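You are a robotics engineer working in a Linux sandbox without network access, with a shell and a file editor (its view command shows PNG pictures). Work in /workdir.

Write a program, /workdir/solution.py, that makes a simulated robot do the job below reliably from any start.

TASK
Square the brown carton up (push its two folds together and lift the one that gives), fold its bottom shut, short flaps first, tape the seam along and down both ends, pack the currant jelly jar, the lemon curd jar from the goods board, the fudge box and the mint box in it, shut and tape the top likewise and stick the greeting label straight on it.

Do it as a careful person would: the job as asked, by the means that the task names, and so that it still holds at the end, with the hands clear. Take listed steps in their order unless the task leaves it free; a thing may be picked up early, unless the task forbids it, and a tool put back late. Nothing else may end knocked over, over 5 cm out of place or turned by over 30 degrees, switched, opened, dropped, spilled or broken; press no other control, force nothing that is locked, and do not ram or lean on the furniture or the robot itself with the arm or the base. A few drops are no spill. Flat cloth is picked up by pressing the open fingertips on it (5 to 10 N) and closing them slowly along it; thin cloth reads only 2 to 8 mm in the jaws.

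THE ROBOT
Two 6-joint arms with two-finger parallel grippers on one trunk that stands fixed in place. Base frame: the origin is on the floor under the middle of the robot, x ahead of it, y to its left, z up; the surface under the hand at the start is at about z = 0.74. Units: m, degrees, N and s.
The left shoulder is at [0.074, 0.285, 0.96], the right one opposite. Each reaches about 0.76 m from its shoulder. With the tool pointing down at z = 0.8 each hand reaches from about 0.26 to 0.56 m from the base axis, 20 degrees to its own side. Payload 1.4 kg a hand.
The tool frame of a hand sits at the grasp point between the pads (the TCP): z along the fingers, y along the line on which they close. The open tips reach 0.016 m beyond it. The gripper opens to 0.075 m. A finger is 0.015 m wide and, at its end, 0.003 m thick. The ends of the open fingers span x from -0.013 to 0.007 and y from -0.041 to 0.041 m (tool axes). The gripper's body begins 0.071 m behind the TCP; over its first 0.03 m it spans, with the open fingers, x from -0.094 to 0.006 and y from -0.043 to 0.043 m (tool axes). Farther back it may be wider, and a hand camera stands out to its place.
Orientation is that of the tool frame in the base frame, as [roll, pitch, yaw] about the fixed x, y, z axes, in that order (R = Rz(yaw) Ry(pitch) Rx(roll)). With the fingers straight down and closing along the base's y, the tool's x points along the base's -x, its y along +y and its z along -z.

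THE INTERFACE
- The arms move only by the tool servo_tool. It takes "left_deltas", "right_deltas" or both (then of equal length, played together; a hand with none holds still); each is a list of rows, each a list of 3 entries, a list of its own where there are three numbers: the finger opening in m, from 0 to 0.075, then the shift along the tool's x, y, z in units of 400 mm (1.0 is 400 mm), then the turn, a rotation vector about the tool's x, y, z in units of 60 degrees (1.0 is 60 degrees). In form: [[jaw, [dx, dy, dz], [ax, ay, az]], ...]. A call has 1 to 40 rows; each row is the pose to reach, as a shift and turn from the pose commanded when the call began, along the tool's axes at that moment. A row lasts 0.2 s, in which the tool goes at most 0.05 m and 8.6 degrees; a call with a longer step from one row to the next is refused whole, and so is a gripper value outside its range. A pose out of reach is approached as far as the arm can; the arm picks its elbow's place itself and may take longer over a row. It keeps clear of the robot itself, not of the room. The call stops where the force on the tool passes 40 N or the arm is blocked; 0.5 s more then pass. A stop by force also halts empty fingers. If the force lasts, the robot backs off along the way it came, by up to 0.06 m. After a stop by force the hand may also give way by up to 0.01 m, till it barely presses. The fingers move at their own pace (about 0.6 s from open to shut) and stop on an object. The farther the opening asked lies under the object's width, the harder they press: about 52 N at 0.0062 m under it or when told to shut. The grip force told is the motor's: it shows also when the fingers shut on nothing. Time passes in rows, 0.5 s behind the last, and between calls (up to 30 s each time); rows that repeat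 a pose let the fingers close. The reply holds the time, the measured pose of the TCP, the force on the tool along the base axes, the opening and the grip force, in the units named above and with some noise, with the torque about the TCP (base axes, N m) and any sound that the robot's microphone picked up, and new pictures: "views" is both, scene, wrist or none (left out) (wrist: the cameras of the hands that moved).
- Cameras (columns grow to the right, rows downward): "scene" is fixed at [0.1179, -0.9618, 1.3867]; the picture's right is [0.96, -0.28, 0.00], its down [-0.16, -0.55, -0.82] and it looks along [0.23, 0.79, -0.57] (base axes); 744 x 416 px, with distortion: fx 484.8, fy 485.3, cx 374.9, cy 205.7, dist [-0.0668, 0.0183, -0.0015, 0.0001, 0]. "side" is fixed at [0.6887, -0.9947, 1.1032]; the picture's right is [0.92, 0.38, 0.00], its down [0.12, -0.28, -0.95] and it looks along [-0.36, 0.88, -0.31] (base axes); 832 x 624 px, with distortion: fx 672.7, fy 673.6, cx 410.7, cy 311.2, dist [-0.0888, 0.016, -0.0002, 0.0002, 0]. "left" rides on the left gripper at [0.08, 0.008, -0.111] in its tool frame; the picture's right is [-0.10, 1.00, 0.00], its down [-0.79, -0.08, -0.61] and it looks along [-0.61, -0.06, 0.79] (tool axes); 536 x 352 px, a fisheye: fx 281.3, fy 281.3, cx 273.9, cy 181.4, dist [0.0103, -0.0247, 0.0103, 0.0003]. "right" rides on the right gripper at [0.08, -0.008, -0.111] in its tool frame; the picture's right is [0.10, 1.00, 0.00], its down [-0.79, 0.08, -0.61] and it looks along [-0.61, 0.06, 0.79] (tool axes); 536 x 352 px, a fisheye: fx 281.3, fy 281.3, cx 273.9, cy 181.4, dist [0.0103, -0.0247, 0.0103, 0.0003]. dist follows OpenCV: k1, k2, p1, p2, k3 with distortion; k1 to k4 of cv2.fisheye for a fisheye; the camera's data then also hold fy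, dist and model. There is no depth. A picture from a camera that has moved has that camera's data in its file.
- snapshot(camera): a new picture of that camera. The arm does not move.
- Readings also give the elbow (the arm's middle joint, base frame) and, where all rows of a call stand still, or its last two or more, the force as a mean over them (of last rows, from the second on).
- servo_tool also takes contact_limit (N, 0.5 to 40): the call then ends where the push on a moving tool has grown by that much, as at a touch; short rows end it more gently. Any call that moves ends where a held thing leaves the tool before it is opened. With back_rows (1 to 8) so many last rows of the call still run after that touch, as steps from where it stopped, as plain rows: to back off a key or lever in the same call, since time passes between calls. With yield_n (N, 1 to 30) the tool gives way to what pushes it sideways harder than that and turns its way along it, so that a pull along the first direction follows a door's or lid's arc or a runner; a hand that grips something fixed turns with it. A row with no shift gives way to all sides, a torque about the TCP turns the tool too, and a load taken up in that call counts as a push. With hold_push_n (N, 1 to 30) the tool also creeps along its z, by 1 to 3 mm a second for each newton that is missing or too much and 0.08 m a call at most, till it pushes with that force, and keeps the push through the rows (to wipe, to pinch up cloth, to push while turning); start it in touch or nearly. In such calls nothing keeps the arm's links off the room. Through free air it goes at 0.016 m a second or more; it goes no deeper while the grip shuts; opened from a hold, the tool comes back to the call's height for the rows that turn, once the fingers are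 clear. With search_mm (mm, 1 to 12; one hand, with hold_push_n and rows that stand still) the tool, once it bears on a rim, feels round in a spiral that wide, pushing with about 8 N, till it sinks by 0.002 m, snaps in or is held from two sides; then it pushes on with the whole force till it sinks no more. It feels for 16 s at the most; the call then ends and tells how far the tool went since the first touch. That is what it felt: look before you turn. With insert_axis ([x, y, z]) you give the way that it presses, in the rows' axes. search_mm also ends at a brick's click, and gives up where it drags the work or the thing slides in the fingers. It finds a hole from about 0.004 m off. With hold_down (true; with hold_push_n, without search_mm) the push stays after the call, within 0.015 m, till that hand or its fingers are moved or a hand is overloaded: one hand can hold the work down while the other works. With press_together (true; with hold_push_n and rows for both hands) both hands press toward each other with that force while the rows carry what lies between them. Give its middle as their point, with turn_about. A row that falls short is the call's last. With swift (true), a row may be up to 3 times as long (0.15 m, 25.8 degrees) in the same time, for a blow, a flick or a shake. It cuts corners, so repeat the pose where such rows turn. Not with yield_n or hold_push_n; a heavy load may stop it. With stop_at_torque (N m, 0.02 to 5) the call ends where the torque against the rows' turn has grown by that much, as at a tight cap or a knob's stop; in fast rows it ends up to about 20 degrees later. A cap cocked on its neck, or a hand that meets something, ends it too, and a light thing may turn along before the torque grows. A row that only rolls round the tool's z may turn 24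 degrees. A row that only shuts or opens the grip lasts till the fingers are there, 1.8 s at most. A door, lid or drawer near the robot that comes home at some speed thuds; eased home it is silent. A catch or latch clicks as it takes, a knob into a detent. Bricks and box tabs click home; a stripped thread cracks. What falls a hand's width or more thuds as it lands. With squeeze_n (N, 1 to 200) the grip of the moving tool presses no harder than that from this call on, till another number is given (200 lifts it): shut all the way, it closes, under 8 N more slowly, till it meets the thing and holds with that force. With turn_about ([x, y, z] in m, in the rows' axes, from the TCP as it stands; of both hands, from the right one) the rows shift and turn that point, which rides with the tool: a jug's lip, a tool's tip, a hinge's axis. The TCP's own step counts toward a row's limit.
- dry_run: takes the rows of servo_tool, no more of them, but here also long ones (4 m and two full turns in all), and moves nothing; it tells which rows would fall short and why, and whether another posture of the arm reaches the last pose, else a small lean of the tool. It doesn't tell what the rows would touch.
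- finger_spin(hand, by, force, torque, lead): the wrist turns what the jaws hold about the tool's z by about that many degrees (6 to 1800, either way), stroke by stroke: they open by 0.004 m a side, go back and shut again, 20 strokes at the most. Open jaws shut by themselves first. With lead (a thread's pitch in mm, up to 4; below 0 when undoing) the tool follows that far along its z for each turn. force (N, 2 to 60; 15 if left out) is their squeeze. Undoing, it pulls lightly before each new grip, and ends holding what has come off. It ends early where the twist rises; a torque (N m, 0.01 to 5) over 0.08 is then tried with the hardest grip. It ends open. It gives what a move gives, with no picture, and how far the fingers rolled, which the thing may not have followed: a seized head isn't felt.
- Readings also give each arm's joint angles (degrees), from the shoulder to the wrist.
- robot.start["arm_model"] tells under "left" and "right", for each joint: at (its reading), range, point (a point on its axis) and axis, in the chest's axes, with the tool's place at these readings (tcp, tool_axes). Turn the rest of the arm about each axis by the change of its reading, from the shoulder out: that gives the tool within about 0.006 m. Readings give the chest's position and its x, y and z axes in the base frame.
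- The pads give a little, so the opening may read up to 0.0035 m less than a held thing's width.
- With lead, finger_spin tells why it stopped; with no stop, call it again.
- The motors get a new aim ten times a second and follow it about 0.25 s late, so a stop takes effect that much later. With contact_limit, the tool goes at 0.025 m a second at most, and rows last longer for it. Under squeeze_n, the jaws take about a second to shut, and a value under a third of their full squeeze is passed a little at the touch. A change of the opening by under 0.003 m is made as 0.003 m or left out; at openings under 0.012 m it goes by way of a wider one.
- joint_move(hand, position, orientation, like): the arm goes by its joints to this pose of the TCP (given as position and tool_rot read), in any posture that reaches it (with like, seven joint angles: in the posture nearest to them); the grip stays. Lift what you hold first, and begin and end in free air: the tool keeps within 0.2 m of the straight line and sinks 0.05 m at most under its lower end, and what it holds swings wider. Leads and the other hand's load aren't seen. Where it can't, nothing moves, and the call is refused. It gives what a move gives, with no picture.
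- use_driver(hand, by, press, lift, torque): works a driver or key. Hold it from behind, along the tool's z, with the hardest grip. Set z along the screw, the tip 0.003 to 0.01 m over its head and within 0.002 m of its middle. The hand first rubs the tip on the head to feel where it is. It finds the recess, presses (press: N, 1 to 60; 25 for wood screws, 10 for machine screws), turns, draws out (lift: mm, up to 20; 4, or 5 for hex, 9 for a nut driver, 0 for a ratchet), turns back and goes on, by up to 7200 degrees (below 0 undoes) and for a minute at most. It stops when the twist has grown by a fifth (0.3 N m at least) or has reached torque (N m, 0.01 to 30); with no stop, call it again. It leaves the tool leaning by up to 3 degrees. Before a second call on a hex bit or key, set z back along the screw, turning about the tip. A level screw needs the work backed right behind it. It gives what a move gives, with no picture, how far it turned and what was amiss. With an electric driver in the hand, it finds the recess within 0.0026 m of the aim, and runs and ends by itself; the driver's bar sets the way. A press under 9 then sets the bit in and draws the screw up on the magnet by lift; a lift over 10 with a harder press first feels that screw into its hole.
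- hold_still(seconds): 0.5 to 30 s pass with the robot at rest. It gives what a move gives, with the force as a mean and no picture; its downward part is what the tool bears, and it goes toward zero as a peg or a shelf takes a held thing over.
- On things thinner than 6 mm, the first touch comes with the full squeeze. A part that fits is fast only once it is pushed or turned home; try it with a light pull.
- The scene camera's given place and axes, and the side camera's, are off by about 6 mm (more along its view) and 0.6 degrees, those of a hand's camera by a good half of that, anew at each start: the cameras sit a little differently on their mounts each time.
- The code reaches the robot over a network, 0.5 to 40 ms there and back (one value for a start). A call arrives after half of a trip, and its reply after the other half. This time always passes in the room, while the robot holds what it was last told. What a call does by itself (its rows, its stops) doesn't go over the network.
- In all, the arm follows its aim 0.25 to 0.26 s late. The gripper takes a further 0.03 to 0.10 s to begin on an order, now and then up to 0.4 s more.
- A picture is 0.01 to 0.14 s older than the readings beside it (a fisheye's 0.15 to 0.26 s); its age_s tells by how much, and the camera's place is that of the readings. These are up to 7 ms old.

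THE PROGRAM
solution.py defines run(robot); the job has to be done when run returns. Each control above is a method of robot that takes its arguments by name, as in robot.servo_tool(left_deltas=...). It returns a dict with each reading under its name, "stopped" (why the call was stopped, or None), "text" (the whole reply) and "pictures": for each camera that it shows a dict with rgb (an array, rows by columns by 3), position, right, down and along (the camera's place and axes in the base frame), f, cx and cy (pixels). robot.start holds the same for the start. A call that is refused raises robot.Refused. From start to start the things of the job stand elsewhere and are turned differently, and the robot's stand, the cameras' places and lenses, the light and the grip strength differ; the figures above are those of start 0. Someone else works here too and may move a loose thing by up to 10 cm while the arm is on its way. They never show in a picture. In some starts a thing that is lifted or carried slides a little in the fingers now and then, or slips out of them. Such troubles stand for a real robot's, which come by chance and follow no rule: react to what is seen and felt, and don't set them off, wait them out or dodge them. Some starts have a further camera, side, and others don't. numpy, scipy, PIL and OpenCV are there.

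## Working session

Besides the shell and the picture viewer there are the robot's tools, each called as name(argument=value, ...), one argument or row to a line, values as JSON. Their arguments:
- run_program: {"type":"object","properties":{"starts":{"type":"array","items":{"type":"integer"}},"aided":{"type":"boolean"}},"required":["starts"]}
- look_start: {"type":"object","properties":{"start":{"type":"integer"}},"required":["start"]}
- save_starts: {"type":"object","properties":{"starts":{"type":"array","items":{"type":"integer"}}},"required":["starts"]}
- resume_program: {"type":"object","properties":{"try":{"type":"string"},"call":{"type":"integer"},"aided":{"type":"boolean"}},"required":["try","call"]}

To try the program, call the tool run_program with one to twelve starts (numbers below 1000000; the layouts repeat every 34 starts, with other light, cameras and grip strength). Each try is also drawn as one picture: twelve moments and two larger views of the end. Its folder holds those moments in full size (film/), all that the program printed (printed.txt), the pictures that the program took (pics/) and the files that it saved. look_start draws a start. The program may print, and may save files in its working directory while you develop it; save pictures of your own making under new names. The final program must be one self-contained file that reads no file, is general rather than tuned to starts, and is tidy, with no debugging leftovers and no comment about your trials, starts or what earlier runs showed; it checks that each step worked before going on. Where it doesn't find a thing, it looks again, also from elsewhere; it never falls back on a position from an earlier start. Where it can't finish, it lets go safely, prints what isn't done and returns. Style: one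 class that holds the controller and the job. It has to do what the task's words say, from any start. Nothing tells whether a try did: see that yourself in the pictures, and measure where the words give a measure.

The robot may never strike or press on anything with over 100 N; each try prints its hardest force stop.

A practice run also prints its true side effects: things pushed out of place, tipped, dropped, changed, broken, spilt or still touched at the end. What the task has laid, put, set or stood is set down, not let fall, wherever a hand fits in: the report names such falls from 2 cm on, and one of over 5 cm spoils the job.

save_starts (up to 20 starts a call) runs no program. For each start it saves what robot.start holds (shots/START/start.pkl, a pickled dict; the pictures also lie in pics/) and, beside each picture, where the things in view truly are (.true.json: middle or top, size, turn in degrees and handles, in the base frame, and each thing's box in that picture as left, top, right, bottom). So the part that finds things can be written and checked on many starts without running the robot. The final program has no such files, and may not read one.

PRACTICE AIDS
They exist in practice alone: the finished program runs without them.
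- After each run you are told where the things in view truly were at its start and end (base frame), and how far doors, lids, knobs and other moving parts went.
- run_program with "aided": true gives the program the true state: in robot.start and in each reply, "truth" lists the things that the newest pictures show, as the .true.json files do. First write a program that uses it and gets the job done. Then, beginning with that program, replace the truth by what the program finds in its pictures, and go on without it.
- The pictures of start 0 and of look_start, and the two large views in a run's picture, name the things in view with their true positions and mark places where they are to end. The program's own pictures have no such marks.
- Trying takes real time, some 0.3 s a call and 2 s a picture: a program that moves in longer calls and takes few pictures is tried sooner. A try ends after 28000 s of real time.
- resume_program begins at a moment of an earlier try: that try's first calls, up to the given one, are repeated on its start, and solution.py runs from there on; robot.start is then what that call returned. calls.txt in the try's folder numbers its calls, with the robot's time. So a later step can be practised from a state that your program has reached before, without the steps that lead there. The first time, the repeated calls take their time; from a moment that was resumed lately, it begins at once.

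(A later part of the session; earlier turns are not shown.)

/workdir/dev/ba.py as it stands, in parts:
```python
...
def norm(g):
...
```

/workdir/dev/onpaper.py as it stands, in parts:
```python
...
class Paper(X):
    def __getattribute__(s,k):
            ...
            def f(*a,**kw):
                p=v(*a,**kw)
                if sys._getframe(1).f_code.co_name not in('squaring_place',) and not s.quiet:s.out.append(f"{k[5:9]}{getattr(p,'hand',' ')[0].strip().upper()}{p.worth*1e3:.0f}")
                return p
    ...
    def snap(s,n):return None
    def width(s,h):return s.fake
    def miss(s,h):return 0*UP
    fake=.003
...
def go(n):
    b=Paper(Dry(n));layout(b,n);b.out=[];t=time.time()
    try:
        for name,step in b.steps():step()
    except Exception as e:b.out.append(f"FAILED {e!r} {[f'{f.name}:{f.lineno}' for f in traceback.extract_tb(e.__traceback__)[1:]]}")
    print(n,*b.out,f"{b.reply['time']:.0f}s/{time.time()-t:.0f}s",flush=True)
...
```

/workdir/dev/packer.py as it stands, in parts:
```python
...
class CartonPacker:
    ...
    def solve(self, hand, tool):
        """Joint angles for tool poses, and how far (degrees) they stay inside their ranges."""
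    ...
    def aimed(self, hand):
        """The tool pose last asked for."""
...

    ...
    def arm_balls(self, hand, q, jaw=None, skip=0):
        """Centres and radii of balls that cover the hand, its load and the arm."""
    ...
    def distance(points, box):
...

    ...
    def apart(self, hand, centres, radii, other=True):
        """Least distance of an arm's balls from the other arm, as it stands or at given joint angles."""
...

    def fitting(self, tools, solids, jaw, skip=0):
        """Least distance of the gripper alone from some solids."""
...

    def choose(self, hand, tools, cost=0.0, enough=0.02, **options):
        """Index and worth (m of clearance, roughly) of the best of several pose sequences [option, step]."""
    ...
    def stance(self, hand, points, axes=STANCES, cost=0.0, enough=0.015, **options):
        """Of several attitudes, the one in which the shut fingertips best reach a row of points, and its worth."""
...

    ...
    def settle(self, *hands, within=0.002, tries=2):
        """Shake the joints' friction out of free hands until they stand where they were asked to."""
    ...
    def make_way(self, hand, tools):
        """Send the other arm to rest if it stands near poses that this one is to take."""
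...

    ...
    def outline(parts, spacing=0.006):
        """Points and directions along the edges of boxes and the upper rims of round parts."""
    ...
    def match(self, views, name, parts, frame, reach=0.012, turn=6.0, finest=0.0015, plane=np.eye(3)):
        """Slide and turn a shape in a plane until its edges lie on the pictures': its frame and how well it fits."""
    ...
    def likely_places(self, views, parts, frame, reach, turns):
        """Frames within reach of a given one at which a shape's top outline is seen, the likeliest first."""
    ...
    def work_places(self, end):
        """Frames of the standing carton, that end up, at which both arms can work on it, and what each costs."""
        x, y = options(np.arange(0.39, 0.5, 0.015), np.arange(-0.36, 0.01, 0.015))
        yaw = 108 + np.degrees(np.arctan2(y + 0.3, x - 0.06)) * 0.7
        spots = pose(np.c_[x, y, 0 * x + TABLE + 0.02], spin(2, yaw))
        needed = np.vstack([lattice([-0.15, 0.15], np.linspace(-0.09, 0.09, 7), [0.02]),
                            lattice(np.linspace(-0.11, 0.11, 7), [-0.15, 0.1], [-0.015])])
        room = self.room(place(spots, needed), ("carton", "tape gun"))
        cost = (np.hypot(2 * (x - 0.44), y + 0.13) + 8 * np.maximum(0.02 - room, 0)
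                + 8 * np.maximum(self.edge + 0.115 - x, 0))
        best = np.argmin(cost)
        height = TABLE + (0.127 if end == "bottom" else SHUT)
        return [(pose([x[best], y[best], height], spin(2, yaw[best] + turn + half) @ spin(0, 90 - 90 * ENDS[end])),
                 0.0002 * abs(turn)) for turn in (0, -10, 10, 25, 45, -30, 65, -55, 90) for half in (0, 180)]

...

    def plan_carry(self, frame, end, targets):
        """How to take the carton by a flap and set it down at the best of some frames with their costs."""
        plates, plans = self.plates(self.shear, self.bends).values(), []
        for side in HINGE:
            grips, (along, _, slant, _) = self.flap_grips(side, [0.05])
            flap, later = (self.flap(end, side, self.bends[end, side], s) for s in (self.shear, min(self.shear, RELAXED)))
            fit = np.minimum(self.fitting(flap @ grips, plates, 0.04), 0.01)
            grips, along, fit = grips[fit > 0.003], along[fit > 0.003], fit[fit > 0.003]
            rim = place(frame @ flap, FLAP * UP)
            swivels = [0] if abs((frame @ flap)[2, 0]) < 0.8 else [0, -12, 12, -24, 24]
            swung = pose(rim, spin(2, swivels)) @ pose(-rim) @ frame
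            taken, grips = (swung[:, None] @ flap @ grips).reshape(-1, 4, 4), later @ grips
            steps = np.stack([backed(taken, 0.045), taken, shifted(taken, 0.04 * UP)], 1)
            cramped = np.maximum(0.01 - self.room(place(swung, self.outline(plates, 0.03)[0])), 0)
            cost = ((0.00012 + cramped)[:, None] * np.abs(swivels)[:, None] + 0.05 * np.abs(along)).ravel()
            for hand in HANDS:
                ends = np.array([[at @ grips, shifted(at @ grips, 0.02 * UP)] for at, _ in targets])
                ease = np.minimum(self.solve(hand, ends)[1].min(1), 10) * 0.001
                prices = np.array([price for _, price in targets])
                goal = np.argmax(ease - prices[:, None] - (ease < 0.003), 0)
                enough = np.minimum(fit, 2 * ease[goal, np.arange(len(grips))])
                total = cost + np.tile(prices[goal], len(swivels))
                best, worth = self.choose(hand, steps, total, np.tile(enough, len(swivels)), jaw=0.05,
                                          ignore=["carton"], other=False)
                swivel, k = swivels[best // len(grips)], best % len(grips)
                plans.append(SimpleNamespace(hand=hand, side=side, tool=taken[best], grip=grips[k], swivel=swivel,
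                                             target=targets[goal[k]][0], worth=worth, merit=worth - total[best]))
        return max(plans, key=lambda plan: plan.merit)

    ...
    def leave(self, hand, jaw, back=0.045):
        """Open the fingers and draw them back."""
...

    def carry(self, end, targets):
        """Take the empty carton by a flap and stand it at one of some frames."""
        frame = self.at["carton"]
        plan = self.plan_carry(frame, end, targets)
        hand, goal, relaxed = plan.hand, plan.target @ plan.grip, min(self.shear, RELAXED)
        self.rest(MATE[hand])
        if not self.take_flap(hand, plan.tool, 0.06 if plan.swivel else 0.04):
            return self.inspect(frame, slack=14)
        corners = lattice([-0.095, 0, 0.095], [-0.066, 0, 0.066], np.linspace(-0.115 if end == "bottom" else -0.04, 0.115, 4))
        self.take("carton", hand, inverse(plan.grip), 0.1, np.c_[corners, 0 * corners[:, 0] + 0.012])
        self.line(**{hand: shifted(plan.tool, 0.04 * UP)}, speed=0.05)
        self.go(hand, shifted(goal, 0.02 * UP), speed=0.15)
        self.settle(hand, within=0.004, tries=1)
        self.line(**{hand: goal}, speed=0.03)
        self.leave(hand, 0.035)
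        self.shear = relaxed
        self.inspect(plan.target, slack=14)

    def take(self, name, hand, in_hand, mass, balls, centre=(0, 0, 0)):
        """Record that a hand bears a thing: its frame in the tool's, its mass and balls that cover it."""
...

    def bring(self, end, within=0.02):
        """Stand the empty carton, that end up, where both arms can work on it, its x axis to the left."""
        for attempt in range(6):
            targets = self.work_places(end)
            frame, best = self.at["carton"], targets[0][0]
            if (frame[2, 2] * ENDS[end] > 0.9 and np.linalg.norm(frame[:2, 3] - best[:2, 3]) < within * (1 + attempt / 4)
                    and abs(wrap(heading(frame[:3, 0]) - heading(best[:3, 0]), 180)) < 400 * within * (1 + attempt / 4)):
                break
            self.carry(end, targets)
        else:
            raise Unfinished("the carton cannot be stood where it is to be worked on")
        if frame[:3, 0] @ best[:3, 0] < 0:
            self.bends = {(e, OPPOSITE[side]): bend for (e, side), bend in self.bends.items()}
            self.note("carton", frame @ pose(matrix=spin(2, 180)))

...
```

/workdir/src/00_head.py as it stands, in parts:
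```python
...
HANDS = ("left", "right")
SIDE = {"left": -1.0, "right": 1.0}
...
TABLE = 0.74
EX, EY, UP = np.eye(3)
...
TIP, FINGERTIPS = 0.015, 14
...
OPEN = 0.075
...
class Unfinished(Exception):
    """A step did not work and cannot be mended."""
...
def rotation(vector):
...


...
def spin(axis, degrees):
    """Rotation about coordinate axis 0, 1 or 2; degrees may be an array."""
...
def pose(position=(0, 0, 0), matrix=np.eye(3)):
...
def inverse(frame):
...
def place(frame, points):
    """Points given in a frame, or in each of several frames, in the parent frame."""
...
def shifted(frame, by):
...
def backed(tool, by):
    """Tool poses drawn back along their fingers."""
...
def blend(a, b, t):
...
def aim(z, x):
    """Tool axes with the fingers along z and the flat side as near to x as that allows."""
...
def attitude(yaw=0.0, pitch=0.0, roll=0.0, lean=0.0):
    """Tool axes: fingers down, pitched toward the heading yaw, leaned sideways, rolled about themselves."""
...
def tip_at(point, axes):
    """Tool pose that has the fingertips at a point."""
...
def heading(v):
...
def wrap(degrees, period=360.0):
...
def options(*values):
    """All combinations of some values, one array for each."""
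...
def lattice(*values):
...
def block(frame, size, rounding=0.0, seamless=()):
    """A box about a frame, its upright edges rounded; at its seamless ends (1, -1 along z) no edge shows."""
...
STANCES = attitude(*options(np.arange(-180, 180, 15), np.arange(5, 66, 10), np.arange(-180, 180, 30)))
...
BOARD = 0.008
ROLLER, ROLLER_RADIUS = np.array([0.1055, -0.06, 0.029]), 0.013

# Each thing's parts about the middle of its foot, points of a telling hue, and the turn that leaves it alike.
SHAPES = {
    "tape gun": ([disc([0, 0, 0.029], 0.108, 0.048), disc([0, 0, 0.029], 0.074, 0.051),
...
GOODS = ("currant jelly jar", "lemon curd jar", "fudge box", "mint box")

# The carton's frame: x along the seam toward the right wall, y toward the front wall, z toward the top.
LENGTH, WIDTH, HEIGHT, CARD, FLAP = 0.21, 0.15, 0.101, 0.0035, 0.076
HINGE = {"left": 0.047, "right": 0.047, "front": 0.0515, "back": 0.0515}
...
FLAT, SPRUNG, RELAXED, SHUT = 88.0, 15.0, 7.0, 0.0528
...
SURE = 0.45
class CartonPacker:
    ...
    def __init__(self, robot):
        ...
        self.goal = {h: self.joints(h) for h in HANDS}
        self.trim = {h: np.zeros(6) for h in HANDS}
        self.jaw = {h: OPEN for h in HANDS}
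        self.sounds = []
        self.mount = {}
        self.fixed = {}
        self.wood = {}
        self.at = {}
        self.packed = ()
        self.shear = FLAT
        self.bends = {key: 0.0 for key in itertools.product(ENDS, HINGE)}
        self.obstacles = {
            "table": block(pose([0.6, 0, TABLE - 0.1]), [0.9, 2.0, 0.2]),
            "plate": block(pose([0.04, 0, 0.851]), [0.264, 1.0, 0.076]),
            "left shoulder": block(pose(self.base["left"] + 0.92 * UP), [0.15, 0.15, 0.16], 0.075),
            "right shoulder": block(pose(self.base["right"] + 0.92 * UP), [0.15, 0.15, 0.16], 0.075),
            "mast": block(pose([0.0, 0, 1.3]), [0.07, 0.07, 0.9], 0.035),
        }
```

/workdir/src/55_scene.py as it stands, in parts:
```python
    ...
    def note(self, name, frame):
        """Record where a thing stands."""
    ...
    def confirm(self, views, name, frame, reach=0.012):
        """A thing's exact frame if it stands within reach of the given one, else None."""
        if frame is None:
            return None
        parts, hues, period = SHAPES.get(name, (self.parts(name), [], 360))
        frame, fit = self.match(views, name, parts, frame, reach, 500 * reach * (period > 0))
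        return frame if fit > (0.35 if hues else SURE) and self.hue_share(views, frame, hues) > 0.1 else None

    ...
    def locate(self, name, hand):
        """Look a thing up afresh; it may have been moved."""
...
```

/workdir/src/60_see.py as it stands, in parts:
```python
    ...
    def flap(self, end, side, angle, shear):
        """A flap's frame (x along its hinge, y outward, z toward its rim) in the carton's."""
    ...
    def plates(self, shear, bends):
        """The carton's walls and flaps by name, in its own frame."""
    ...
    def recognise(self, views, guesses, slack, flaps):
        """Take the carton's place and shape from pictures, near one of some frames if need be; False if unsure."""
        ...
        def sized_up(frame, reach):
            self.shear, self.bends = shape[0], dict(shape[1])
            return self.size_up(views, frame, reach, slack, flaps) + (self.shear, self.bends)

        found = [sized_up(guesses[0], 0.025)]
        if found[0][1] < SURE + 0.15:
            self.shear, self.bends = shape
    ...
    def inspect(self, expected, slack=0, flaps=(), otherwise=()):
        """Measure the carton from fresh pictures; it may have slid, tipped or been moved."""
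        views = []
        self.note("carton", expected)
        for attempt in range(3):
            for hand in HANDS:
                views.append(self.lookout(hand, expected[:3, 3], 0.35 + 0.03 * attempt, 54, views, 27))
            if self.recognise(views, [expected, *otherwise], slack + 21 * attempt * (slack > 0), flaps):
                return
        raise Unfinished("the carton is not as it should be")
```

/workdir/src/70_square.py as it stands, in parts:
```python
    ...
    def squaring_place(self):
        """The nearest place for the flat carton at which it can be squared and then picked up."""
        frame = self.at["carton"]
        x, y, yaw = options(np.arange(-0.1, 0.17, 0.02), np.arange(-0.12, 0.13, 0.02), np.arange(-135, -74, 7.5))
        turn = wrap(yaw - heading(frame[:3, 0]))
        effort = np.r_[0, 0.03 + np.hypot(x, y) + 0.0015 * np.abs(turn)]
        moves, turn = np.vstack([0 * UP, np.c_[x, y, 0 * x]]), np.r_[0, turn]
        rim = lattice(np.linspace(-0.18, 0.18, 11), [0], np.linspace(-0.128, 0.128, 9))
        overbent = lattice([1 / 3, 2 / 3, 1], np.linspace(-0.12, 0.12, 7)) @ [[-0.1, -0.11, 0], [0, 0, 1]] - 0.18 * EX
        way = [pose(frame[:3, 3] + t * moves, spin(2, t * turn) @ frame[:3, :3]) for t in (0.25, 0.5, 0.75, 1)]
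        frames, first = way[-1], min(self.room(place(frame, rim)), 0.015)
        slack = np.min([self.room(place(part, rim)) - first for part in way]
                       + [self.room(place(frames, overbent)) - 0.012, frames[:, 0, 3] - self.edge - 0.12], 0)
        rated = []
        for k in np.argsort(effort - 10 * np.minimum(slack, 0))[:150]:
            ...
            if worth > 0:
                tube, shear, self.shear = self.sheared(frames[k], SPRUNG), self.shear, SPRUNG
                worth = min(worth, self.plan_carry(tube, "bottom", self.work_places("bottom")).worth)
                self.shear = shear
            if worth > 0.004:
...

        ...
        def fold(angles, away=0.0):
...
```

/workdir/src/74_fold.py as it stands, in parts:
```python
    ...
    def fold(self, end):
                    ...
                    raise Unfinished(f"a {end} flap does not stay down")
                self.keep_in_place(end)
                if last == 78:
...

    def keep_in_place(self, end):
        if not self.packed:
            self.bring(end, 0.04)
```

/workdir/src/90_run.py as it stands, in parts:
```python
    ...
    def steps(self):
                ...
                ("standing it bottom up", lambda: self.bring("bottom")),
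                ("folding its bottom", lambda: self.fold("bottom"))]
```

```bash
cd /workdir; python3 - <<'E'
s=open('src/55_scene.py').read()
s=s.replace("fit > (0.35 if hues else SURE) and","fit > 0.33 and")
s+='''
    def reach_for(self, name, plan, jaw, back):
        """Bring an open hand just short of a thing and look that it is still there: the plan, made exact."""
        for attempt in range(4):
            frame, chosen = self.at[name], plan()
            hand, near = chosen.hand, backed(frame @ chosen.grip, back)
            self.make_way(hand, near)
            self.go(hand, near, jaw)
            self.settle(hand)
            seen = self.confirm([self.snap(hand)], name, frame, 0.008)
            if seen is not None:
                self.note(name, seen)
                return chosen
            self.line(**{hand: shifted(near, 0.03 * UP)})
            if np.abs(self.locate(name, hand) - frame)[:2, 3].max() < 0.005 and attempt:
                self.go(hand, near, jaw)
                self.settle(hand)
                return chosen
        raise Unfinished(f"the {name} is not where the hand looks for it")
'''
open('src/55_scene.py','w').write(s)
s=open('src/60_see.py').read()
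s=s.replace('''            self.shear, self.bends = shape
            parts = self.parts("carton")
            places = [self.match(views, "carton", parts, at, 0.015, 6, 0.016) for guess in guesses
                      for at, _ in self.likely_places(views, parts, guess, 0.15, 90)[:12]]
''','''            shapes = [list(self.plates(shape[0] + more, shape[1]).values()) for more in ((0, -12, 12) if slack else (0,))]
            places = [self.match(views, "carton", parts, at, 0.015, 6, 0.016) for guess in guesses for parts in shapes
                      for at, _ in self.likely_places(views, parts, guess, 0.15, 90)[:8]]
''')
s=s.replace('''            if self.recognise(views, [exp''','''            views += [self.snap("scene")] if attempt == 1 else []
            if self.recognise(views, [exp''')
open('src/60_see.py','w').write(s)
s=open('src/72_carry.py').read()
s=s.replace('def plan_carry(self, frame, end, targets):','def plan_carry(self, frame, targets):').replace('self.flap(end, side, self.bends[end, side], s)','self.flap("bottom", side, self.bends["bottom", side], s)')
s=s.replace('def carry(self, end, targets):','def carry(self, targets):').replace('self.plan_carry(frame, end, targets)','self.plan_carry(frame, targets)').replace('np.linspace(-0.115 if end == "bottom" else -0.04, 0.115, 4)','[-0.115, -0.04, 0.04, 0.115]')
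s=s.replace("            self.carry(end, targets)\n","            if self.taped:\n                self.shove(best)\n            else:\n                self.carry(targets)\n")
s=s.replace('"""Stand the empty carton, that end up,','"""Stand the carton, that end up,')
s=s.replace('''room = self.room(place(spots, needed), ("carton", "tape gun"))''','''room = self.room(place(spots, needed), ("carton", "tape gun") + self.packed)''')
open('src/72_carry.py','w').write(s)
s=open('src/70_square.py').read()
s=s.replace('self.plan_carry(tube, "bottom", self','self.plan_carry(tube, self')
open('src/70_square.py','w').write(s)
s=open('src/74_fold.py').read()
s=s.replace("self.keep_in_place(end)","self.bring(end, 0.04)")
s=s[:s.index("\n    def keep_in_place")]
open('src/74_fold.py','w').write(s)
s=open('src/00_head.py').read()
s=s.replace("        self.packed = ()\n","        self.packed = ()\n        self.taped = ()\n        self.gun_home = None\n")
s=s.replace('''
# Each thing's parts''','''GUN_BALLS = np.array([(0.028 * np.cos(a), 0.028 * np.sin(a), 0.029, 0.03) for a in np.radians(np.arange(0, 360, 60))]
                     + [(0.065, -0.035, 0.029, 0.03), (0.1055, -0.06, 0.042, 0.015), (0.1055, -0.06, 0.016, 0.015)]
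                     + [(x, -0.025, 0.029, 0.02) for x in (-0.12, -0.15, -0.175)])

# Each thing's parts''')
s=s.replace('''
# The carton's frame''','''
# Where the goods go in the carton's frame: the jars share one end, so that the other end's flap can be bent far in.
SLOTS = dict(zip(GOODS, [(-0.072, -0.032), (-0.072, 0.032), (0.0, -0.032), (0.04, 0.036)]))

# The carton's frame''')
open('src/00_head.py','w').write(s)
E
cat > src/76_tape.py <<'E'

    # ------------------------------------------------------------------ taping

    @staticmethod
    def gun_grips(rolled):
        """Tool poses in the gun's frame: the one kind is for taping, the other reaches it where it lies."""
        return pose([-0.087, -0.024, 0.029], attitude(0, [12, 5, 19], 180) if rolled else attitude(0, [35, 25, 45]))

    def plan_gun(self, frames, rolled):
        """The right hand's best grip on the gun at each of some frames, and its worth."""
        grips = self.gun_grips(rolled)
        tools = np.array(frames) @ grips[:, None]
        tools = np.concatenate([tools, backed(tools, 0.06)], 1)
        best, worth = self.choose("right", tools, [0, 0.001, 0.001], 0.012, jaw=0.05, skip=FINGERTIPS,
                                  ignore=["tape gun"], other=False)
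        return SimpleNamespace(hand="right", grip=grips[best], worth=worth)

    def parking_place(self):
        """A place near the gun's own where it can be taken in the grip for taping."""
        home = self.gun_home
        x, y, turn = options(np.arange(max(self.edge + 0.1, 0.32), 0.53, 0.02), home[1, 3] + np.arange(-0.02, 0.07, 0.02),
                             np.arange(65, 116, 10))
        frames = pose(np.c_[x, y, 0 * x + TABLE], spin(2, turn + np.degrees(np.arctan2(y + 0.3, x - 0.06))))
        points = place(frames, GUN_BALLS[:, :3])
        room = np.minimum(self.room(points, ("tape gun",)) - 0.05,
                          self.distance(points, block(self.at["carton"], [0.22, 0.16, 0.3])).min(-1) - 0.14)
        ease = np.min([self.solve("right", frames[:, None] @ self.gun_grips(rolled))[1].max(1) for rolled in (0, 1)], 0)
        return frames[np.argmax(np.minimum(ease, 15) * 0.005 + np.minimum(room, 0) - 0.1 * np.abs(y - home[1, 3]))]

    def take_gun(self, rolled, also=()):
        """Pick the tape gun up by its handle, in a grip that serves at other frames too."""
        for attempt in range(3):
            grip = self.reach_for("tape gun", lambda: self.plan_gun([self.at["tape gun"], *also], rolled), 0.05, 0.06).grip
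            tool = self.at["tape gun"] @ grip
            self.line(right=tool, speed=0.06)
            self.settle("right")
            if 0.018 < self.grip("right", 0, squeeze_n=200) < 0.026:
                self.take("tape gun", "right", inverse(grip), 0.46, GUN_BALLS, (-0.01, -0.015, 0.029))
                self.line(right=shifted(tool, 0.04 * UP), speed=0.05, hold=1)
                return
            self.leave("right", 0.05, 0.06)
        raise Unfinished("the tape gun cannot be gripped")

    def put_down(self, hand, frame, jaw, back=0.06):
        """Set what a hand bears down at a frame and let go of it."""
        load = self.load[hand]
        tool = frame @ inverse(load.frame)
        self.make_way(hand, tool)
        self.go(hand, shifted(tool, 0.03 * UP), speed=0.15)
        self.settle(hand, within=0.004, tries=1)
        self.line(**{hand: shifted(tool, 0.002 * UP)}, speed=0.025)
        self.load[hand] = None
        self.line(**{hand: tool}, hold=2, push={hand: -UP})
        self.leave(hand, jaw, back)
        self.note(load.name, frame)

    def move_gun(self, frame):
        self.take_gun(False, [frame])
        self.put_down("right", frame, 0.05)

    def rolling_gun(self, seam, stops):
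        """Tool poses that have the roller's axis at places (along, up) of the seam's frame, the gun leaning onward."""
        along, up, lean = np.transpose(stops)
        axes = spin(1, lean) @ aim(EY, -UP)
        return seam @ pose(np.stack([along, 0 * along, up], -1), axes) @ pose(-ROLLER) @ inverse(self.load["right"].frame)

    def plan_shutting(self, seam, other):
        """Where the left hand's open fingertips press both long flaps down, out of the gun's way."""
        along, pitch, turn = options([0.04, 0.055, 0.07], np.arange(20, 56, 5), [-15, 0, 15])
        tools = seam @ tip_at(np.outer(along, EX), attitude(180 + turn, pitch))
        cost = 0.1 * np.abs(along - 0.05) + 0.0001 * (np.abs(pitch - 38) + 2 * np.abs(turn))
        best, worth = self.choose("left", np.stack([shifted(tools, z * UP) for z in (0.08, 0)], 1), cost, 0.012, jaw=OPEN,
                                  ignore=("carton",) + self.packed, other=other)
        return SimpleNamespace(tool=tools[best], worth=worth)

    def plan_steadying(self, seam, others):
        """Where the left fingertips press the carton onto the table while the gun goes on and down the far end."""
        spots = place(seam, lattice(np.arange(-0.08, 0.09, 0.04), [-0.058, 0.058], [0]))
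        tools = tip_at(spots[:, None], STANCES).reshape(-1, 4, 4)
        q, margin = self.solve("left", tools)
        tools, q = tools[margin > 2], q[margin > 2]
        balls = self.arm_balls("left", q, 0, FINGERTIPS)
        gap = np.min([self.apart("left", *balls, other) for other in others], 0)
        best, worth = self.choose("left", np.stack([shifted(tools, z * UP) for z in (0.02, 0)], 1),
                                  0.01 * tools[:, 2, 2], np.minimum(gap, 0.025), jaw=0, skip=FINGERTIPS,
                                  ignore=("carton",) + self.packed, other=False,
                                  extra=[block(seam @ pose(-0.06 * UP), [0.217, 0.157, 0.1])])
        return SimpleNamespace(tool=tools[best], worth=worth)

    def roll(self, seam, stops, forces, speed=0.025, hold=0):
        """Roll the gun through stops with forces (along, up); says whether more tape was heard to come off."""
        heard = len(self.sounds)
        push = {"right": [along * seam[:3, 0] + up * UP for along, up in forces]}
        if not self.line(right=self.rolling_gun(seam, stops), speed=speed, hold=hold, push=push):
            raise Unfinished("the tape gun was stopped")
        return "rip" in self.sounds[heard:]

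    def lay_tape(self, end):
        """Run the gun up one end wall, along the seam and down the other, and cut; says whether all was laid."""
        seam, r = self.seam(end), ROLLER_RADIUS
        edge, onward = LENGTH / 2 + CARD, seam[:3, 0]
        wall, first, last, deep = edge + r, 15, 52, -0.046
        start = self.rolling_gun(seam, [(-wall - 0.02, deep, first)])[0]
        hold = self.plan_shutting(seam, self.solve("right", self.rolling_gun(seam, [(-0.025, r, first)]))[0][0]).tool
        self.go("left", shifted(hold, 0.08 * UP), OPEN)
        self.go("right", shifted(start, -0.01 * onward))
        self.settle("left")
        self.line(left=shifted(hold, 0.02 * UP), speed=0.04, push={"left": -5 * UP})
        self.jaw["left"] = 0.026
        self.line(left=shifted(hold, 0.002 * UP), speed=0.02, hold=3, push={"left": -9 * UP})
        if self.miss("left")[2] > 0.012:
            raise Unfinished("the flaps do not go down")
        self.bends.update({(end, side): 90.0 for side in HINGE})
        self.note("carton", self.at["carton"])
        self.bearing["right"] = place(self.load["right"].frame, ROLLER)
        self.line(right=start, speed=0.03)
        self.settle("right")
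        heard = len(self.sounds)
        laid = [any(self.roll(seam, [(-wall, deep, first)], [(0, 0), (force, 0)], 0.02, 2) for force in (4.5, 6, 7.5))]
        laid.append(self.roll(seam, [(-wall, -0.006, first)], [(5, 1)] * 2, 0.02))
        corner = [(-edge - r * np.cos(a), r * np.sin(a), first) for a in np.radians([0, 30, 60, 90])]
        self.roll(seam, corner, [(2, 0), (2, -2), (1.5, -4), (1.5, -6)], 0.015)
        laid.append(self.roll(seam, [(-0.02, r, first + 5)], [(1.5, -7)] * 6))
        self.line(left=shifted(hold, 0.012 * UP), speed=0.02, push={"left": 0 * UP})
        self.line(left=shifted(hold, 0.04 * UP + 0.03 * onward))
        rest = [(-0.02, r, first + 5), (0.04, r, 38), (edge, r, last), (wall, deep, last), (wall + 0.01, deep, 28)]
        steady = self.plan_steadying(seam, self.solve("right", self.rolling_gun(seam, rest))[0]).tool
        self.go("left", shifted(steady, 0.02 * UP), 0)
        self.line(left=steady, speed=0.025)
        self.lean(left=-9 * UP)
        laid.append(self.roll(seam, [rest[1], (edge - 0.006, r, last)], [(1.5, -7)] * 2))
        self.lean(left=-9 * UP + 3 * onward, right=-3 * UP)
        corner = [(edge + r * np.cos(a), r * np.sin(a), last) for a in np.radians([90, 60, 30, 0])]
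        self.roll(seam, corner + [(wall, -0.008, last)], [(1, -3), (0, -2), (-1, -1), (-3, 0), (-4.5, 0)], 0.015, 1)
        laid.append(any(self.roll(seam, [(wall, deep - 0.004, last)], [(-force, -1)] * 3, 0.015, 2) for force in (5, 6.5, 8)))
        whole = all(laid) and "snap" not in self.sounds[heard:]
        for lean in (40, 30, 22):
            self.roll(seam, [(wall + 0.0003 * (42 - lean), deep - 0.004, lean)], [(-5, 0)], 0.02, 2)
            if "snap" in self.sounds[heard:]:
                break
        self.roll(seam, [(wall + 0.03, deep, 35), (wall + 0.03, 0.05, 35)], [(0, 0)] * 4, 0.06)
        self.bearing["right"] = TIP * UP
        self.lean(left=0 * UP)
        self.line(left=shifted(steady, 0.025 * UP))
        self.rest("left")
        return whole

    def tape(self, end):
        """Shut an end's folded flaps and tape them."""
        self.rest("left")
        if self.gun_home is None:
            self.gun_home = self.at["tape gun"]
            self.move_gun(self.parking_place())
        for attempt in range(2):
            parked = self.at["tape gun"]
            self.take_gun(True)
            whole = self.lay_tape(end)
            self.put_down("right", parked, 0.05)
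            self.taped += (end,)
            self.inspect(self.at["carton"])
            if whole:
                return
            self.bring(end, 0.04)
        raise Unfinished(f"the tape does not hold on the {end}")
E
cat > src/78_turn.py <<'E'

    # ------------------------------------------------------------------ moving the taped carton

    def plan_pinch(self, middles, alongs):
        """Fingertip poses on both end walls, leaning enough to grip, that follow a way of the point between them."""
        plan = SimpleNamespace(worth=np.inf, tools={})
        turn, roll = options(np.arange(-90, 91, 7.5), [1, -1])
        bulk = block(pose(np.mean(middles, 0), aim(UP, alongs[len(alongs) // 2])), [0.216, 0.3, 0.26])
        for hand in HANDS:
            inward = SIDE[hand] * np.array(alongs)
            down = rotation(np.outer(np.radians(turn), inward.mean(0))) @ -UP
            axes = aim(0.67 * inward.mean(0) + 0.74 * down, roll[:, None] * np.cross(down, inward.mean(0)))
            tools = tip_at(middles - 0.11 * inward, axes[:, None])
            best, worth = self.choose(hand, tools, 0.00002 * np.abs(turn), 0.012, jaw=0, skip=FINGERTIPS,
                                      ignore=("carton",) + self.packed, other=False, extra=[bulk])
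            plan.tools[hand], plan.worth = tools[best], min(plan.worth, worth)
        return plan

    def pinch(self, middles, alongs):
        """Press a fingertip on each end wall and move the carton by them."""
        tools = self.plan_pinch(middles, alongs).tools
        self.make_way("left", tools["left"])
        for hand in HANDS:
            self.go(hand, shifted(tools[hand][0], -0.018 * SIDE[hand] * alongs[0]), 0)
        self.settle(*HANDS)
        self.line(*(tools[h][0] for h in HANDS), speed=0.02)
        self.lean(**{h: 8 * SIDE[h] * alongs[0] for h in HANDS})
        for k in range(1, len(middles)):
            lift = 0.5 * UP * (middles[k][2] > middles[k - 1][2] - 0.001)
            self.line(*(tools[h][k] for h in HANDS), speed=0.04, push={h: 8 * SIDE[h] * alongs[k] + lift for h in HANDS})
        self.lean(left=0 * UP, right=0 * UP)
        self.line(*(shifted(tools[h][-1], -0.02 * SIDE[h] * alongs[-1]) for h in HANDS), speed=0.04)

    def shove(self, target):
        """Slide the standing carton toward a frame, turning it by 25 degrees at most."""
        frame = self.at["carton"]
        turn = np.clip(wrap(heading(target[:3, 0]) - heading(frame[:3, 0]), 180), -25, 25)
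        goal = pose(np.r_[target[:2, 3], frame[2, 3]], spin(2, turn) @ frame[:3, :3])
        way = np.array([blend(frame, goal, t) for t in (0, 0.5, 1)])
        self.pinch(way[:, :3, 3] + 0.02 * frame[:3, 2], way[:, :3, 0] * np.sign(frame[1, 0]))
        self.inspect(goal)

    @staticmethod
    def tipped(frame, quarters):
        """The frame of the carton with a shut bottom after quarter turns about its seam."""
        axes = frame[:3, :3] @ spin(0, 90 * quarters)
        return pose(np.r_[frame[:2, 3], TABLE + (0.127, WIDTH / 2 + CARD, SHUT)[round(axes[2, 2]) + 1]], axes)

    def turn_over(self):
        """Stand the carton on its bottom: lifted by its ends off the middle, it tips over one edge and then the next."""
        for attempt in range(6):
            frame = self.at["carton"]
            if frame[2, 2] > 0.9:
                return self.bring("top")
            if frame[2, 2] < -0.9:
                self.bring("bottom", 0.04)
                frame = self.at["carton"]
                onward, pivot, edge, carry = np.cross(frame[:3, 0], UP), (-0.048, 0.0), (0.0785, -0.127), 0.08
            else:
                onward, pivot, edge, carry = -frame[:3, 2], (-0.04, 0.022), (SHUT, -0.0785), 0.04
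            arm = np.subtract(edge, pivot)
            start = frame[:3, 3] + pivot[0] * onward + pivot[1] * UP
            high, low = TABLE + np.hypot(*arm) + 0.012, TABLE + arm[0]
            way = [(0, start[2]), ((carry - 0.05) / 2, high), (carry - 0.05, high), (carry, (high + low) / 2), (carry, low - 0.002)]
            self.pinch(np.array([np.r_[start[:2] + ahead * onward[:2], z] for ahead, z in way]), [frame[:3, 0]] * len(way))
            quarter = round(np.cross(UP, onward) @ frame[:3, 0])
            frame = shifted(frame, (carry + pivot[0] - pivot[1]) * onward)
            self.inspect(self.tipped(frame, quarter), otherwise=[self.tipped(frame, k * quarter) for k in (0, 2, 3)])
        raise Unfinished("the carton does not turn over")
E
cat > src/80_pack.py <<'E'

    # ------------------------------------------------------------------ packing

    def plan_move(self, name, hand, spots, costs):
        """How a hand is to take one of the goods and set it down at the best of some frames, which may lean."""
        jar = name.endswith("jar")
        pitches = np.arange(-20, 51, 10)
        grips = pose((0.056 if jar else 0.036) * UP, spin(2, 90) @ attitude(0, pitches))
        turns = spin(2, np.arange(0, 360, 15 if jar else 180))
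        takes = self.at[name] @ pose(matrix=turns)[:, None] @ grips
        chosen = [self.choose(hand, np.stack([backed(tools, 0.07), tools, shifted(tools, 0.05 * UP)], 1), 0, 0.008,
                              jaw=OPEN, ignore=[name, "goods board"], other=False) for tools in np.swapaxes(takes, 0, 1)]
        tools = (spots[:, None] @ grips).reshape(-1, 4, 4)
        rise = 0.19 if self.within_carton(spots[0]) else 0.05
        tools = np.stack([shifted(tools, z * UP) for z in (0, 0.03, 0.06, 0.1, rise)], 1)
        enough = np.tile([worth for _, worth in chosen], len(spots))
        able = np.flatnonzero(self.solve(hand, tools)[1].min(1) + 1000 * np.minimum(enough, 0) > 1)
        if not len(able):
            return SimpleNamespace(worth=-1.0)
        near = [box for key, box in self.obstacles.items() if key.startswith(("carton",) + self.packed)]
        enough = np.minimum(enough[able], self.fitting(tools[able], near, 0.061 if jar else 0.058).min(1) + 0.003)
        cost = (np.reshape(costs, (-1, 1)) + 0.00002 * np.abs(pitches)).ravel()[able]
        best, worth = self.choose(hand, tools[able], cost, enough, jaw=0.06, other=False,
                                  ignore=(name, "carton", "goods board") + self.packed)
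        spot, k = divmod(able[best], len(grips))
        turn = pose(matrix=turns[chosen[k][0]])
        return SimpleNamespace(hand=hand, grip=turn @ grips[k], spot=spots[spot] @ inverse(turn), worth=worth, rise=rise)

    def within_carton(self, frame):
        return (np.abs(place(inverse(self.at["carton"]), frame[:3, 3]))[:2] < [LENGTH / 2, WIDTH / 2]).all()

    def plan_packing(self, name):
        """Into the carton at once if a hand reaches both places, else to where the right hand can take over."""
        jar = name.endswith("jar")
        x, y, yaw, lean = options([-0.006, 0, 0.006, 0.012][jar:], [-0.006, 0, 0.006], np.arange(0, 360, 15 if jar else 90),
                                  [-14, -7, 0, 7, 14])
        floor = TABLE + 2 * CARD - self.at["carton"][2, 3] + 0.026 * np.abs(np.sin(np.radians(lean)))
        spots = self.at["carton"] @ pose(np.c_[x + SLOTS[name][0], y + SLOTS[name][1], floor], spin(2, yaw) @ spin(1, lean))
        rim = self.outline(self.parts(name), 0.012)[0]
        near = [box for key, box in self.obstacles.items() if key.startswith(self.packed + tuple(f"carton {s}" for s in HINGE))]
        gap = np.min([self.distance(place(spots, rim), box).min(-1) for box in near], 0)
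        costs = 0.0002 * np.abs(lean) + 0.05 * np.hypot(x, y) + np.maximum(0.008 - gap, 0)
        plans = [self.plan_move(name, hand, spots[gap > 0.002], costs[gap > 0.002]) for hand in HANDS]
        plan = max(plans, key=lambda plan: plan.worth + 0.002 * (plan is plans[1]))
        if plan.worth > 0 or np.linalg.norm((self.at[name][:3, 3] - self.base["right"])[:2]) < 0.47:
            return plan
        x, y, yaw = options(np.arange(max(self.edge + 0.05, 0.26), 0.55, 0.02), np.arange(-0.3, 0.13, 0.02),
                            [0] if jar else [75, 90, 105, 255, 270, 285])
        spots = np.c_[x, y, 0 * x + TABLE]
        board = self.distance(spots + 0.004 * UP, block(self.at["goods board"], [0.18, 0.18, 1]))
        spots[:, 2] += BOARD * (board < 0)
        room = np.minimum(self.room((spots + 0.03 * UP)[:, None], (name, "goods board")) - 0.035, np.abs(board) + 0.01 * (board < 0))
        costs = 0.2 * np.maximum(np.hypot(x - 0.06, y + 0.3) - 0.43, 0) + np.maximum(0.045 - room, 0) - 0.01 * y
        order = np.argsort(costs)[:40]
        turns = spin(2, np.arange(0, 360, 30) if jar else [0])
        spots = pose(spots[order, None], spin(2, yaw[order])[:, None] @ turns).reshape(-1, 4, 4)
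        return self.plan_move(name, "left", spots, np.repeat(costs[order], len(turns)))

    def pack(self, name):
        """Put one of the goods into the carton."""
        jar = name.endswith("jar")
        width, height = (0.053, 0.072) if jar else (0.05, 0.042)
        balls = np.c_[lattice([0], [-0.01, 0.01] if not jar else [0], [0.025, height - 0.022]), [0.028] * (4 - 2 * jar)]
        for attempt in range(6):
            self.bring("top", 0.04)
            plan = self.reach_for(name, lambda: self.feasible(self.plan_packing(name), f"reach the {name}"), OPEN, 0.07)
            hand, tool = plan.hand, self.at[name] @ plan.grip
            self.line(**{hand: tool}, speed=0.06)
            self.settle(hand, within=0.003, tries=1)
            if abs(self.grip(hand, 0, squeeze_n=25) - width + 0.001) > 0.005:
                self.leave(hand, OPEN, 0.07)
                continue
            self.take(name, hand, inverse(plan.grip), 0.25 if jar else 0.08, balls, (0, 0, height / 2))
            self.line(**{hand: shifted(tool, 0.05 * UP)}, speed=0.08)
            tool, level = plan.spot @ plan.grip, pose(plan.spot[:3, 3], spin(2, heading(plan.spot[:3, 0])))
            if not self.within_carton(plan.spot):
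                self.put_down(hand, plan.spot, OPEN, 0.07)
                continue
            self.make_way(hand, shifted(tool, plan.rise * UP))
            self.go(hand, shifted(tool, plan.rise * UP), speed=0.18)
            self.line(**{hand: shifted(tool, 0.11 * UP)}, speed=0.08)
            self.settle(hand)
            self.line(**{hand: shifted(tool, 0.012 * UP)}, speed=0.05)
            self.load[hand] = None
            self.line(**{hand: shifted(tool, -0.001 * UP)}, speed=0.02, hold=2, push={hand: -2 * UP})
            self.grip(hand, width + 0.008, push={hand: 0 * UP}, squeeze_n=200)
            self.line(**{hand: [shifted(tool, z * UP) for z in (0.05, 0.16)]}, speed=0.08)
            self.note(name, level)
            self.packed += (name,)
            return self.inspect(self.at["carton"])
        raise Unfinished(f"the {name} cannot be packed")

    @staticmethod
    def feasible(plan, what):
        if plan.worth < -0.05:
            raise Unfinished(f"the arms cannot {what}")
        return plan
E
cat > src/82_label.py <<'E'

    # ------------------------------------------------------------------ the label

    def label_arc(self, angles):
        """Frames of the label, level and along the seam, as the pinched end comes down about the end that is stuck."""
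        angles = np.radians(angles)
        shift = np.c_[0.096 - 0.095 * np.cos(angles), 0 * angles - 0.022, 0.095 * np.sin(angles) - 0.0745]
        return self.seam("top") @ pose(matrix=spin(2, 180)) @ pose(shift)

    def plan_label(self):
        """The left hand pinches the end that overhangs the feeder, tilting the sheet about its short axis only."""
        tilt, turn, roll = options([22, 28, 34], np.arange(-50, 51, 10), [1, -1])
        grips = tip_at([-0.039, 0, 0.0745], spin(1, tilt) @ spin(2, turn) @ aim(EX, np.outer(roll, EY)))
        taken = self.at["label"] @ grips
        tools = np.stack([backed(taken, 0.05), taken] + [frame @ grips for frame in self.label_arc([50, 6])], 1)
        best, worth = self.choose("left", tools, 0.00005 * np.abs(turn) + 0.0002 * np.abs(tilt - 28), 0.006, jaw=0.014,
                                  skip=FINGERTIPS, ignore=["label"], other=False)
        return SimpleNamespace(hand="left", grip=grips[best], worth=worth)

    def stick_label(self):
        """Peel the label off its feeder, lay it on the top from its free end and press it down."""
        self.bring("top", 0.04)
        self.rest("right")
        for attempt in range(4):
            grip = self.reach_for("label", self.plan_label, 0.03, 0.05).grip
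            frame = self.at["label"]
            self.line(left=frame @ grip, speed=0.03)
            self.settle("left")
            self.grip("left", 0, squeeze_n=200)
            self.line(left=frame @ shifted(grip, [-0.03, 0, 0.01]), speed=0.03)
            self.line(left=frame @ shifted(grip, [-0.1, 0, 0.06]), speed=0.05)
            break
        self.take("label", "left", inverse(grip), 0, np.array([(0, 0, 0.05, 0.035), (0.03, 0, 0.02, 0.035)]))
        arc = self.label_arc([52, 45, 35, 25, 15, 6]) @ grip
        self.go("left", shifted(arc[0], 0.015 * UP), speed=0.15)
        self.settle("left")
        self.line(left=arc[1:], speed=0.03)
        self.load["left"] = None
        lying = self.label_arc([0])[0]
        spots = place(lying, np.c_[[0.035, 0.005, -0.025, -0.047], [0] * 4, [0.0745] * 4])
        axes, _ = self.stance("right", spots[:1], cost=0.01 * STANCES[:, 2, 2], enough=0.02, ignore=["carton"],
                              extra=[block(self.at["carton"], [0.217, 0.157, 0.085])])
        self.go("right", tip_at(spots[0] + 0.025 * UP, axes), 0)
        self.settle("right", within=0.004, tries=1)
        self.dab(spots[0], axes)
        self.jaw["left"] = 0.014
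        self.line(left=shifted(arc[-1], 0.007 * UP), hold=3)
        self.line(left=shifted(backed(arc[-1], 0.03), 0.012 * UP), speed=0.03)
        self.line(left=shifted(backed(arc[-1], 0.07), 0.03 * UP), speed=0.05)
        self.rest("left")
        for spot in spots[1:]:
            self.line(right=[shifted(self.aimed("right"), 0.012 * UP), tip_at(spot + 0.012 * UP, axes)], speed=0.05,
                      push={"right": [0 * UP] * 4})
            self.dab(spot, axes)
        self.line(right=shifted(self.aimed("right"), 0.04 * UP), speed=0.05, push={"right": [0 * UP] * 4})
        self.note("label", lying)

    def dab(self, spot, axes):
        self.line(right=tip_at(spot, axes), speed=0.02)
        self.lean(right=-6 * UP)
E
python3 - <<'E'
s=open('/workdir/src/90_run.py').read()
s=s.replace('''lambda: self.fold("bottom"))]''','''lambda: self.fold("bottom")),
                ("taping its bottom", lambda: self.tape("bottom")),
                ("turning it over", self.turn_over),
                *((f"packing the {name}", lambda name=name: self.pack(name)) for name in GOODS),
                ("folding its top", lambda: self.fold("top")),
                ("taping its top", lambda: self.tape("top")),
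                ("sticking the label on", self.stick_label),
                ("putting the tape gun back", lambda: self.move_gun(self.gun_home)),
                ("taking the hands clear", lambda: self.rest(*HANDS))]''')
open('/workdir/src/90_run.py','w').write(s)
s=open('/workdir/dev/onpaper.py').read()
s=s.replace("    def width(s,h):return s.fake\n",'''    def confirm(s,views,name,frame,*a):return frame
    def grip(s,hand,jaw,*a,**k):
        super().grip(hand,jaw,*a,**k);f=sys._getframe(1).f_code.co_name;return {'take_gun':.022,'pack':.05}.get(f,.003)
    def roll(s,*a,**k):super().roll(*a,**k);return True
    def line(s,left=None,right=None,**k):
        for h,p in zip(HANDS,(left,right)):
            if p is not None:
                m=s.solve(h,np.reshape(p,(-1,4,4)))[1].min()
                if m<1.5:f=sys._getframe(1);f=f.f_back if f.f_code.co_name in('roll','leave') and f.f_back.f_code.co_name!='roll' else f.f_back.f_back if f.f_code.co_name=='roll' else f;s.out.append(f'<{h[0]}{m:.0f}@{f.f_lineno}>')
        return super().line(left,right,**k)
''').replace("not in('squaring_place',)","not in('squaring_place','plan_packing')").replace("for name,step in b.steps():step()","for name,step in b.steps():step();b.out.append('|')")
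open('/workdir/dev/onpaper.py','w').write(s)
E
export OMP_NUM_THREADS=1; (python3 dev/onpaper.py 3 & python3 dev/onpaper.py 0; wait)
```

```text
0 | drag squa6 | carrR10 | creaR12 <r-6@1572> FAILED Unfinished("a place is out of the right arm's reach") ['<lambda>:2059', 'fold:1655', 'crease:1572', 'line:29', 'line:542'] 119s/23s
3 | squa8 | carrR10 | creaR8 creaR7 hold8 long12 long12 | gunR12 gunR12 shut12 stea16 | pinc12 pinc12 | packR8 | packR1 | packL8 packR3 | packL8 packR-5 | creaR12 creaR0 hold8 long6 long12 | gunR12 shut12 stea20 | labeL6 | gunR12 | | 872s/86s
```

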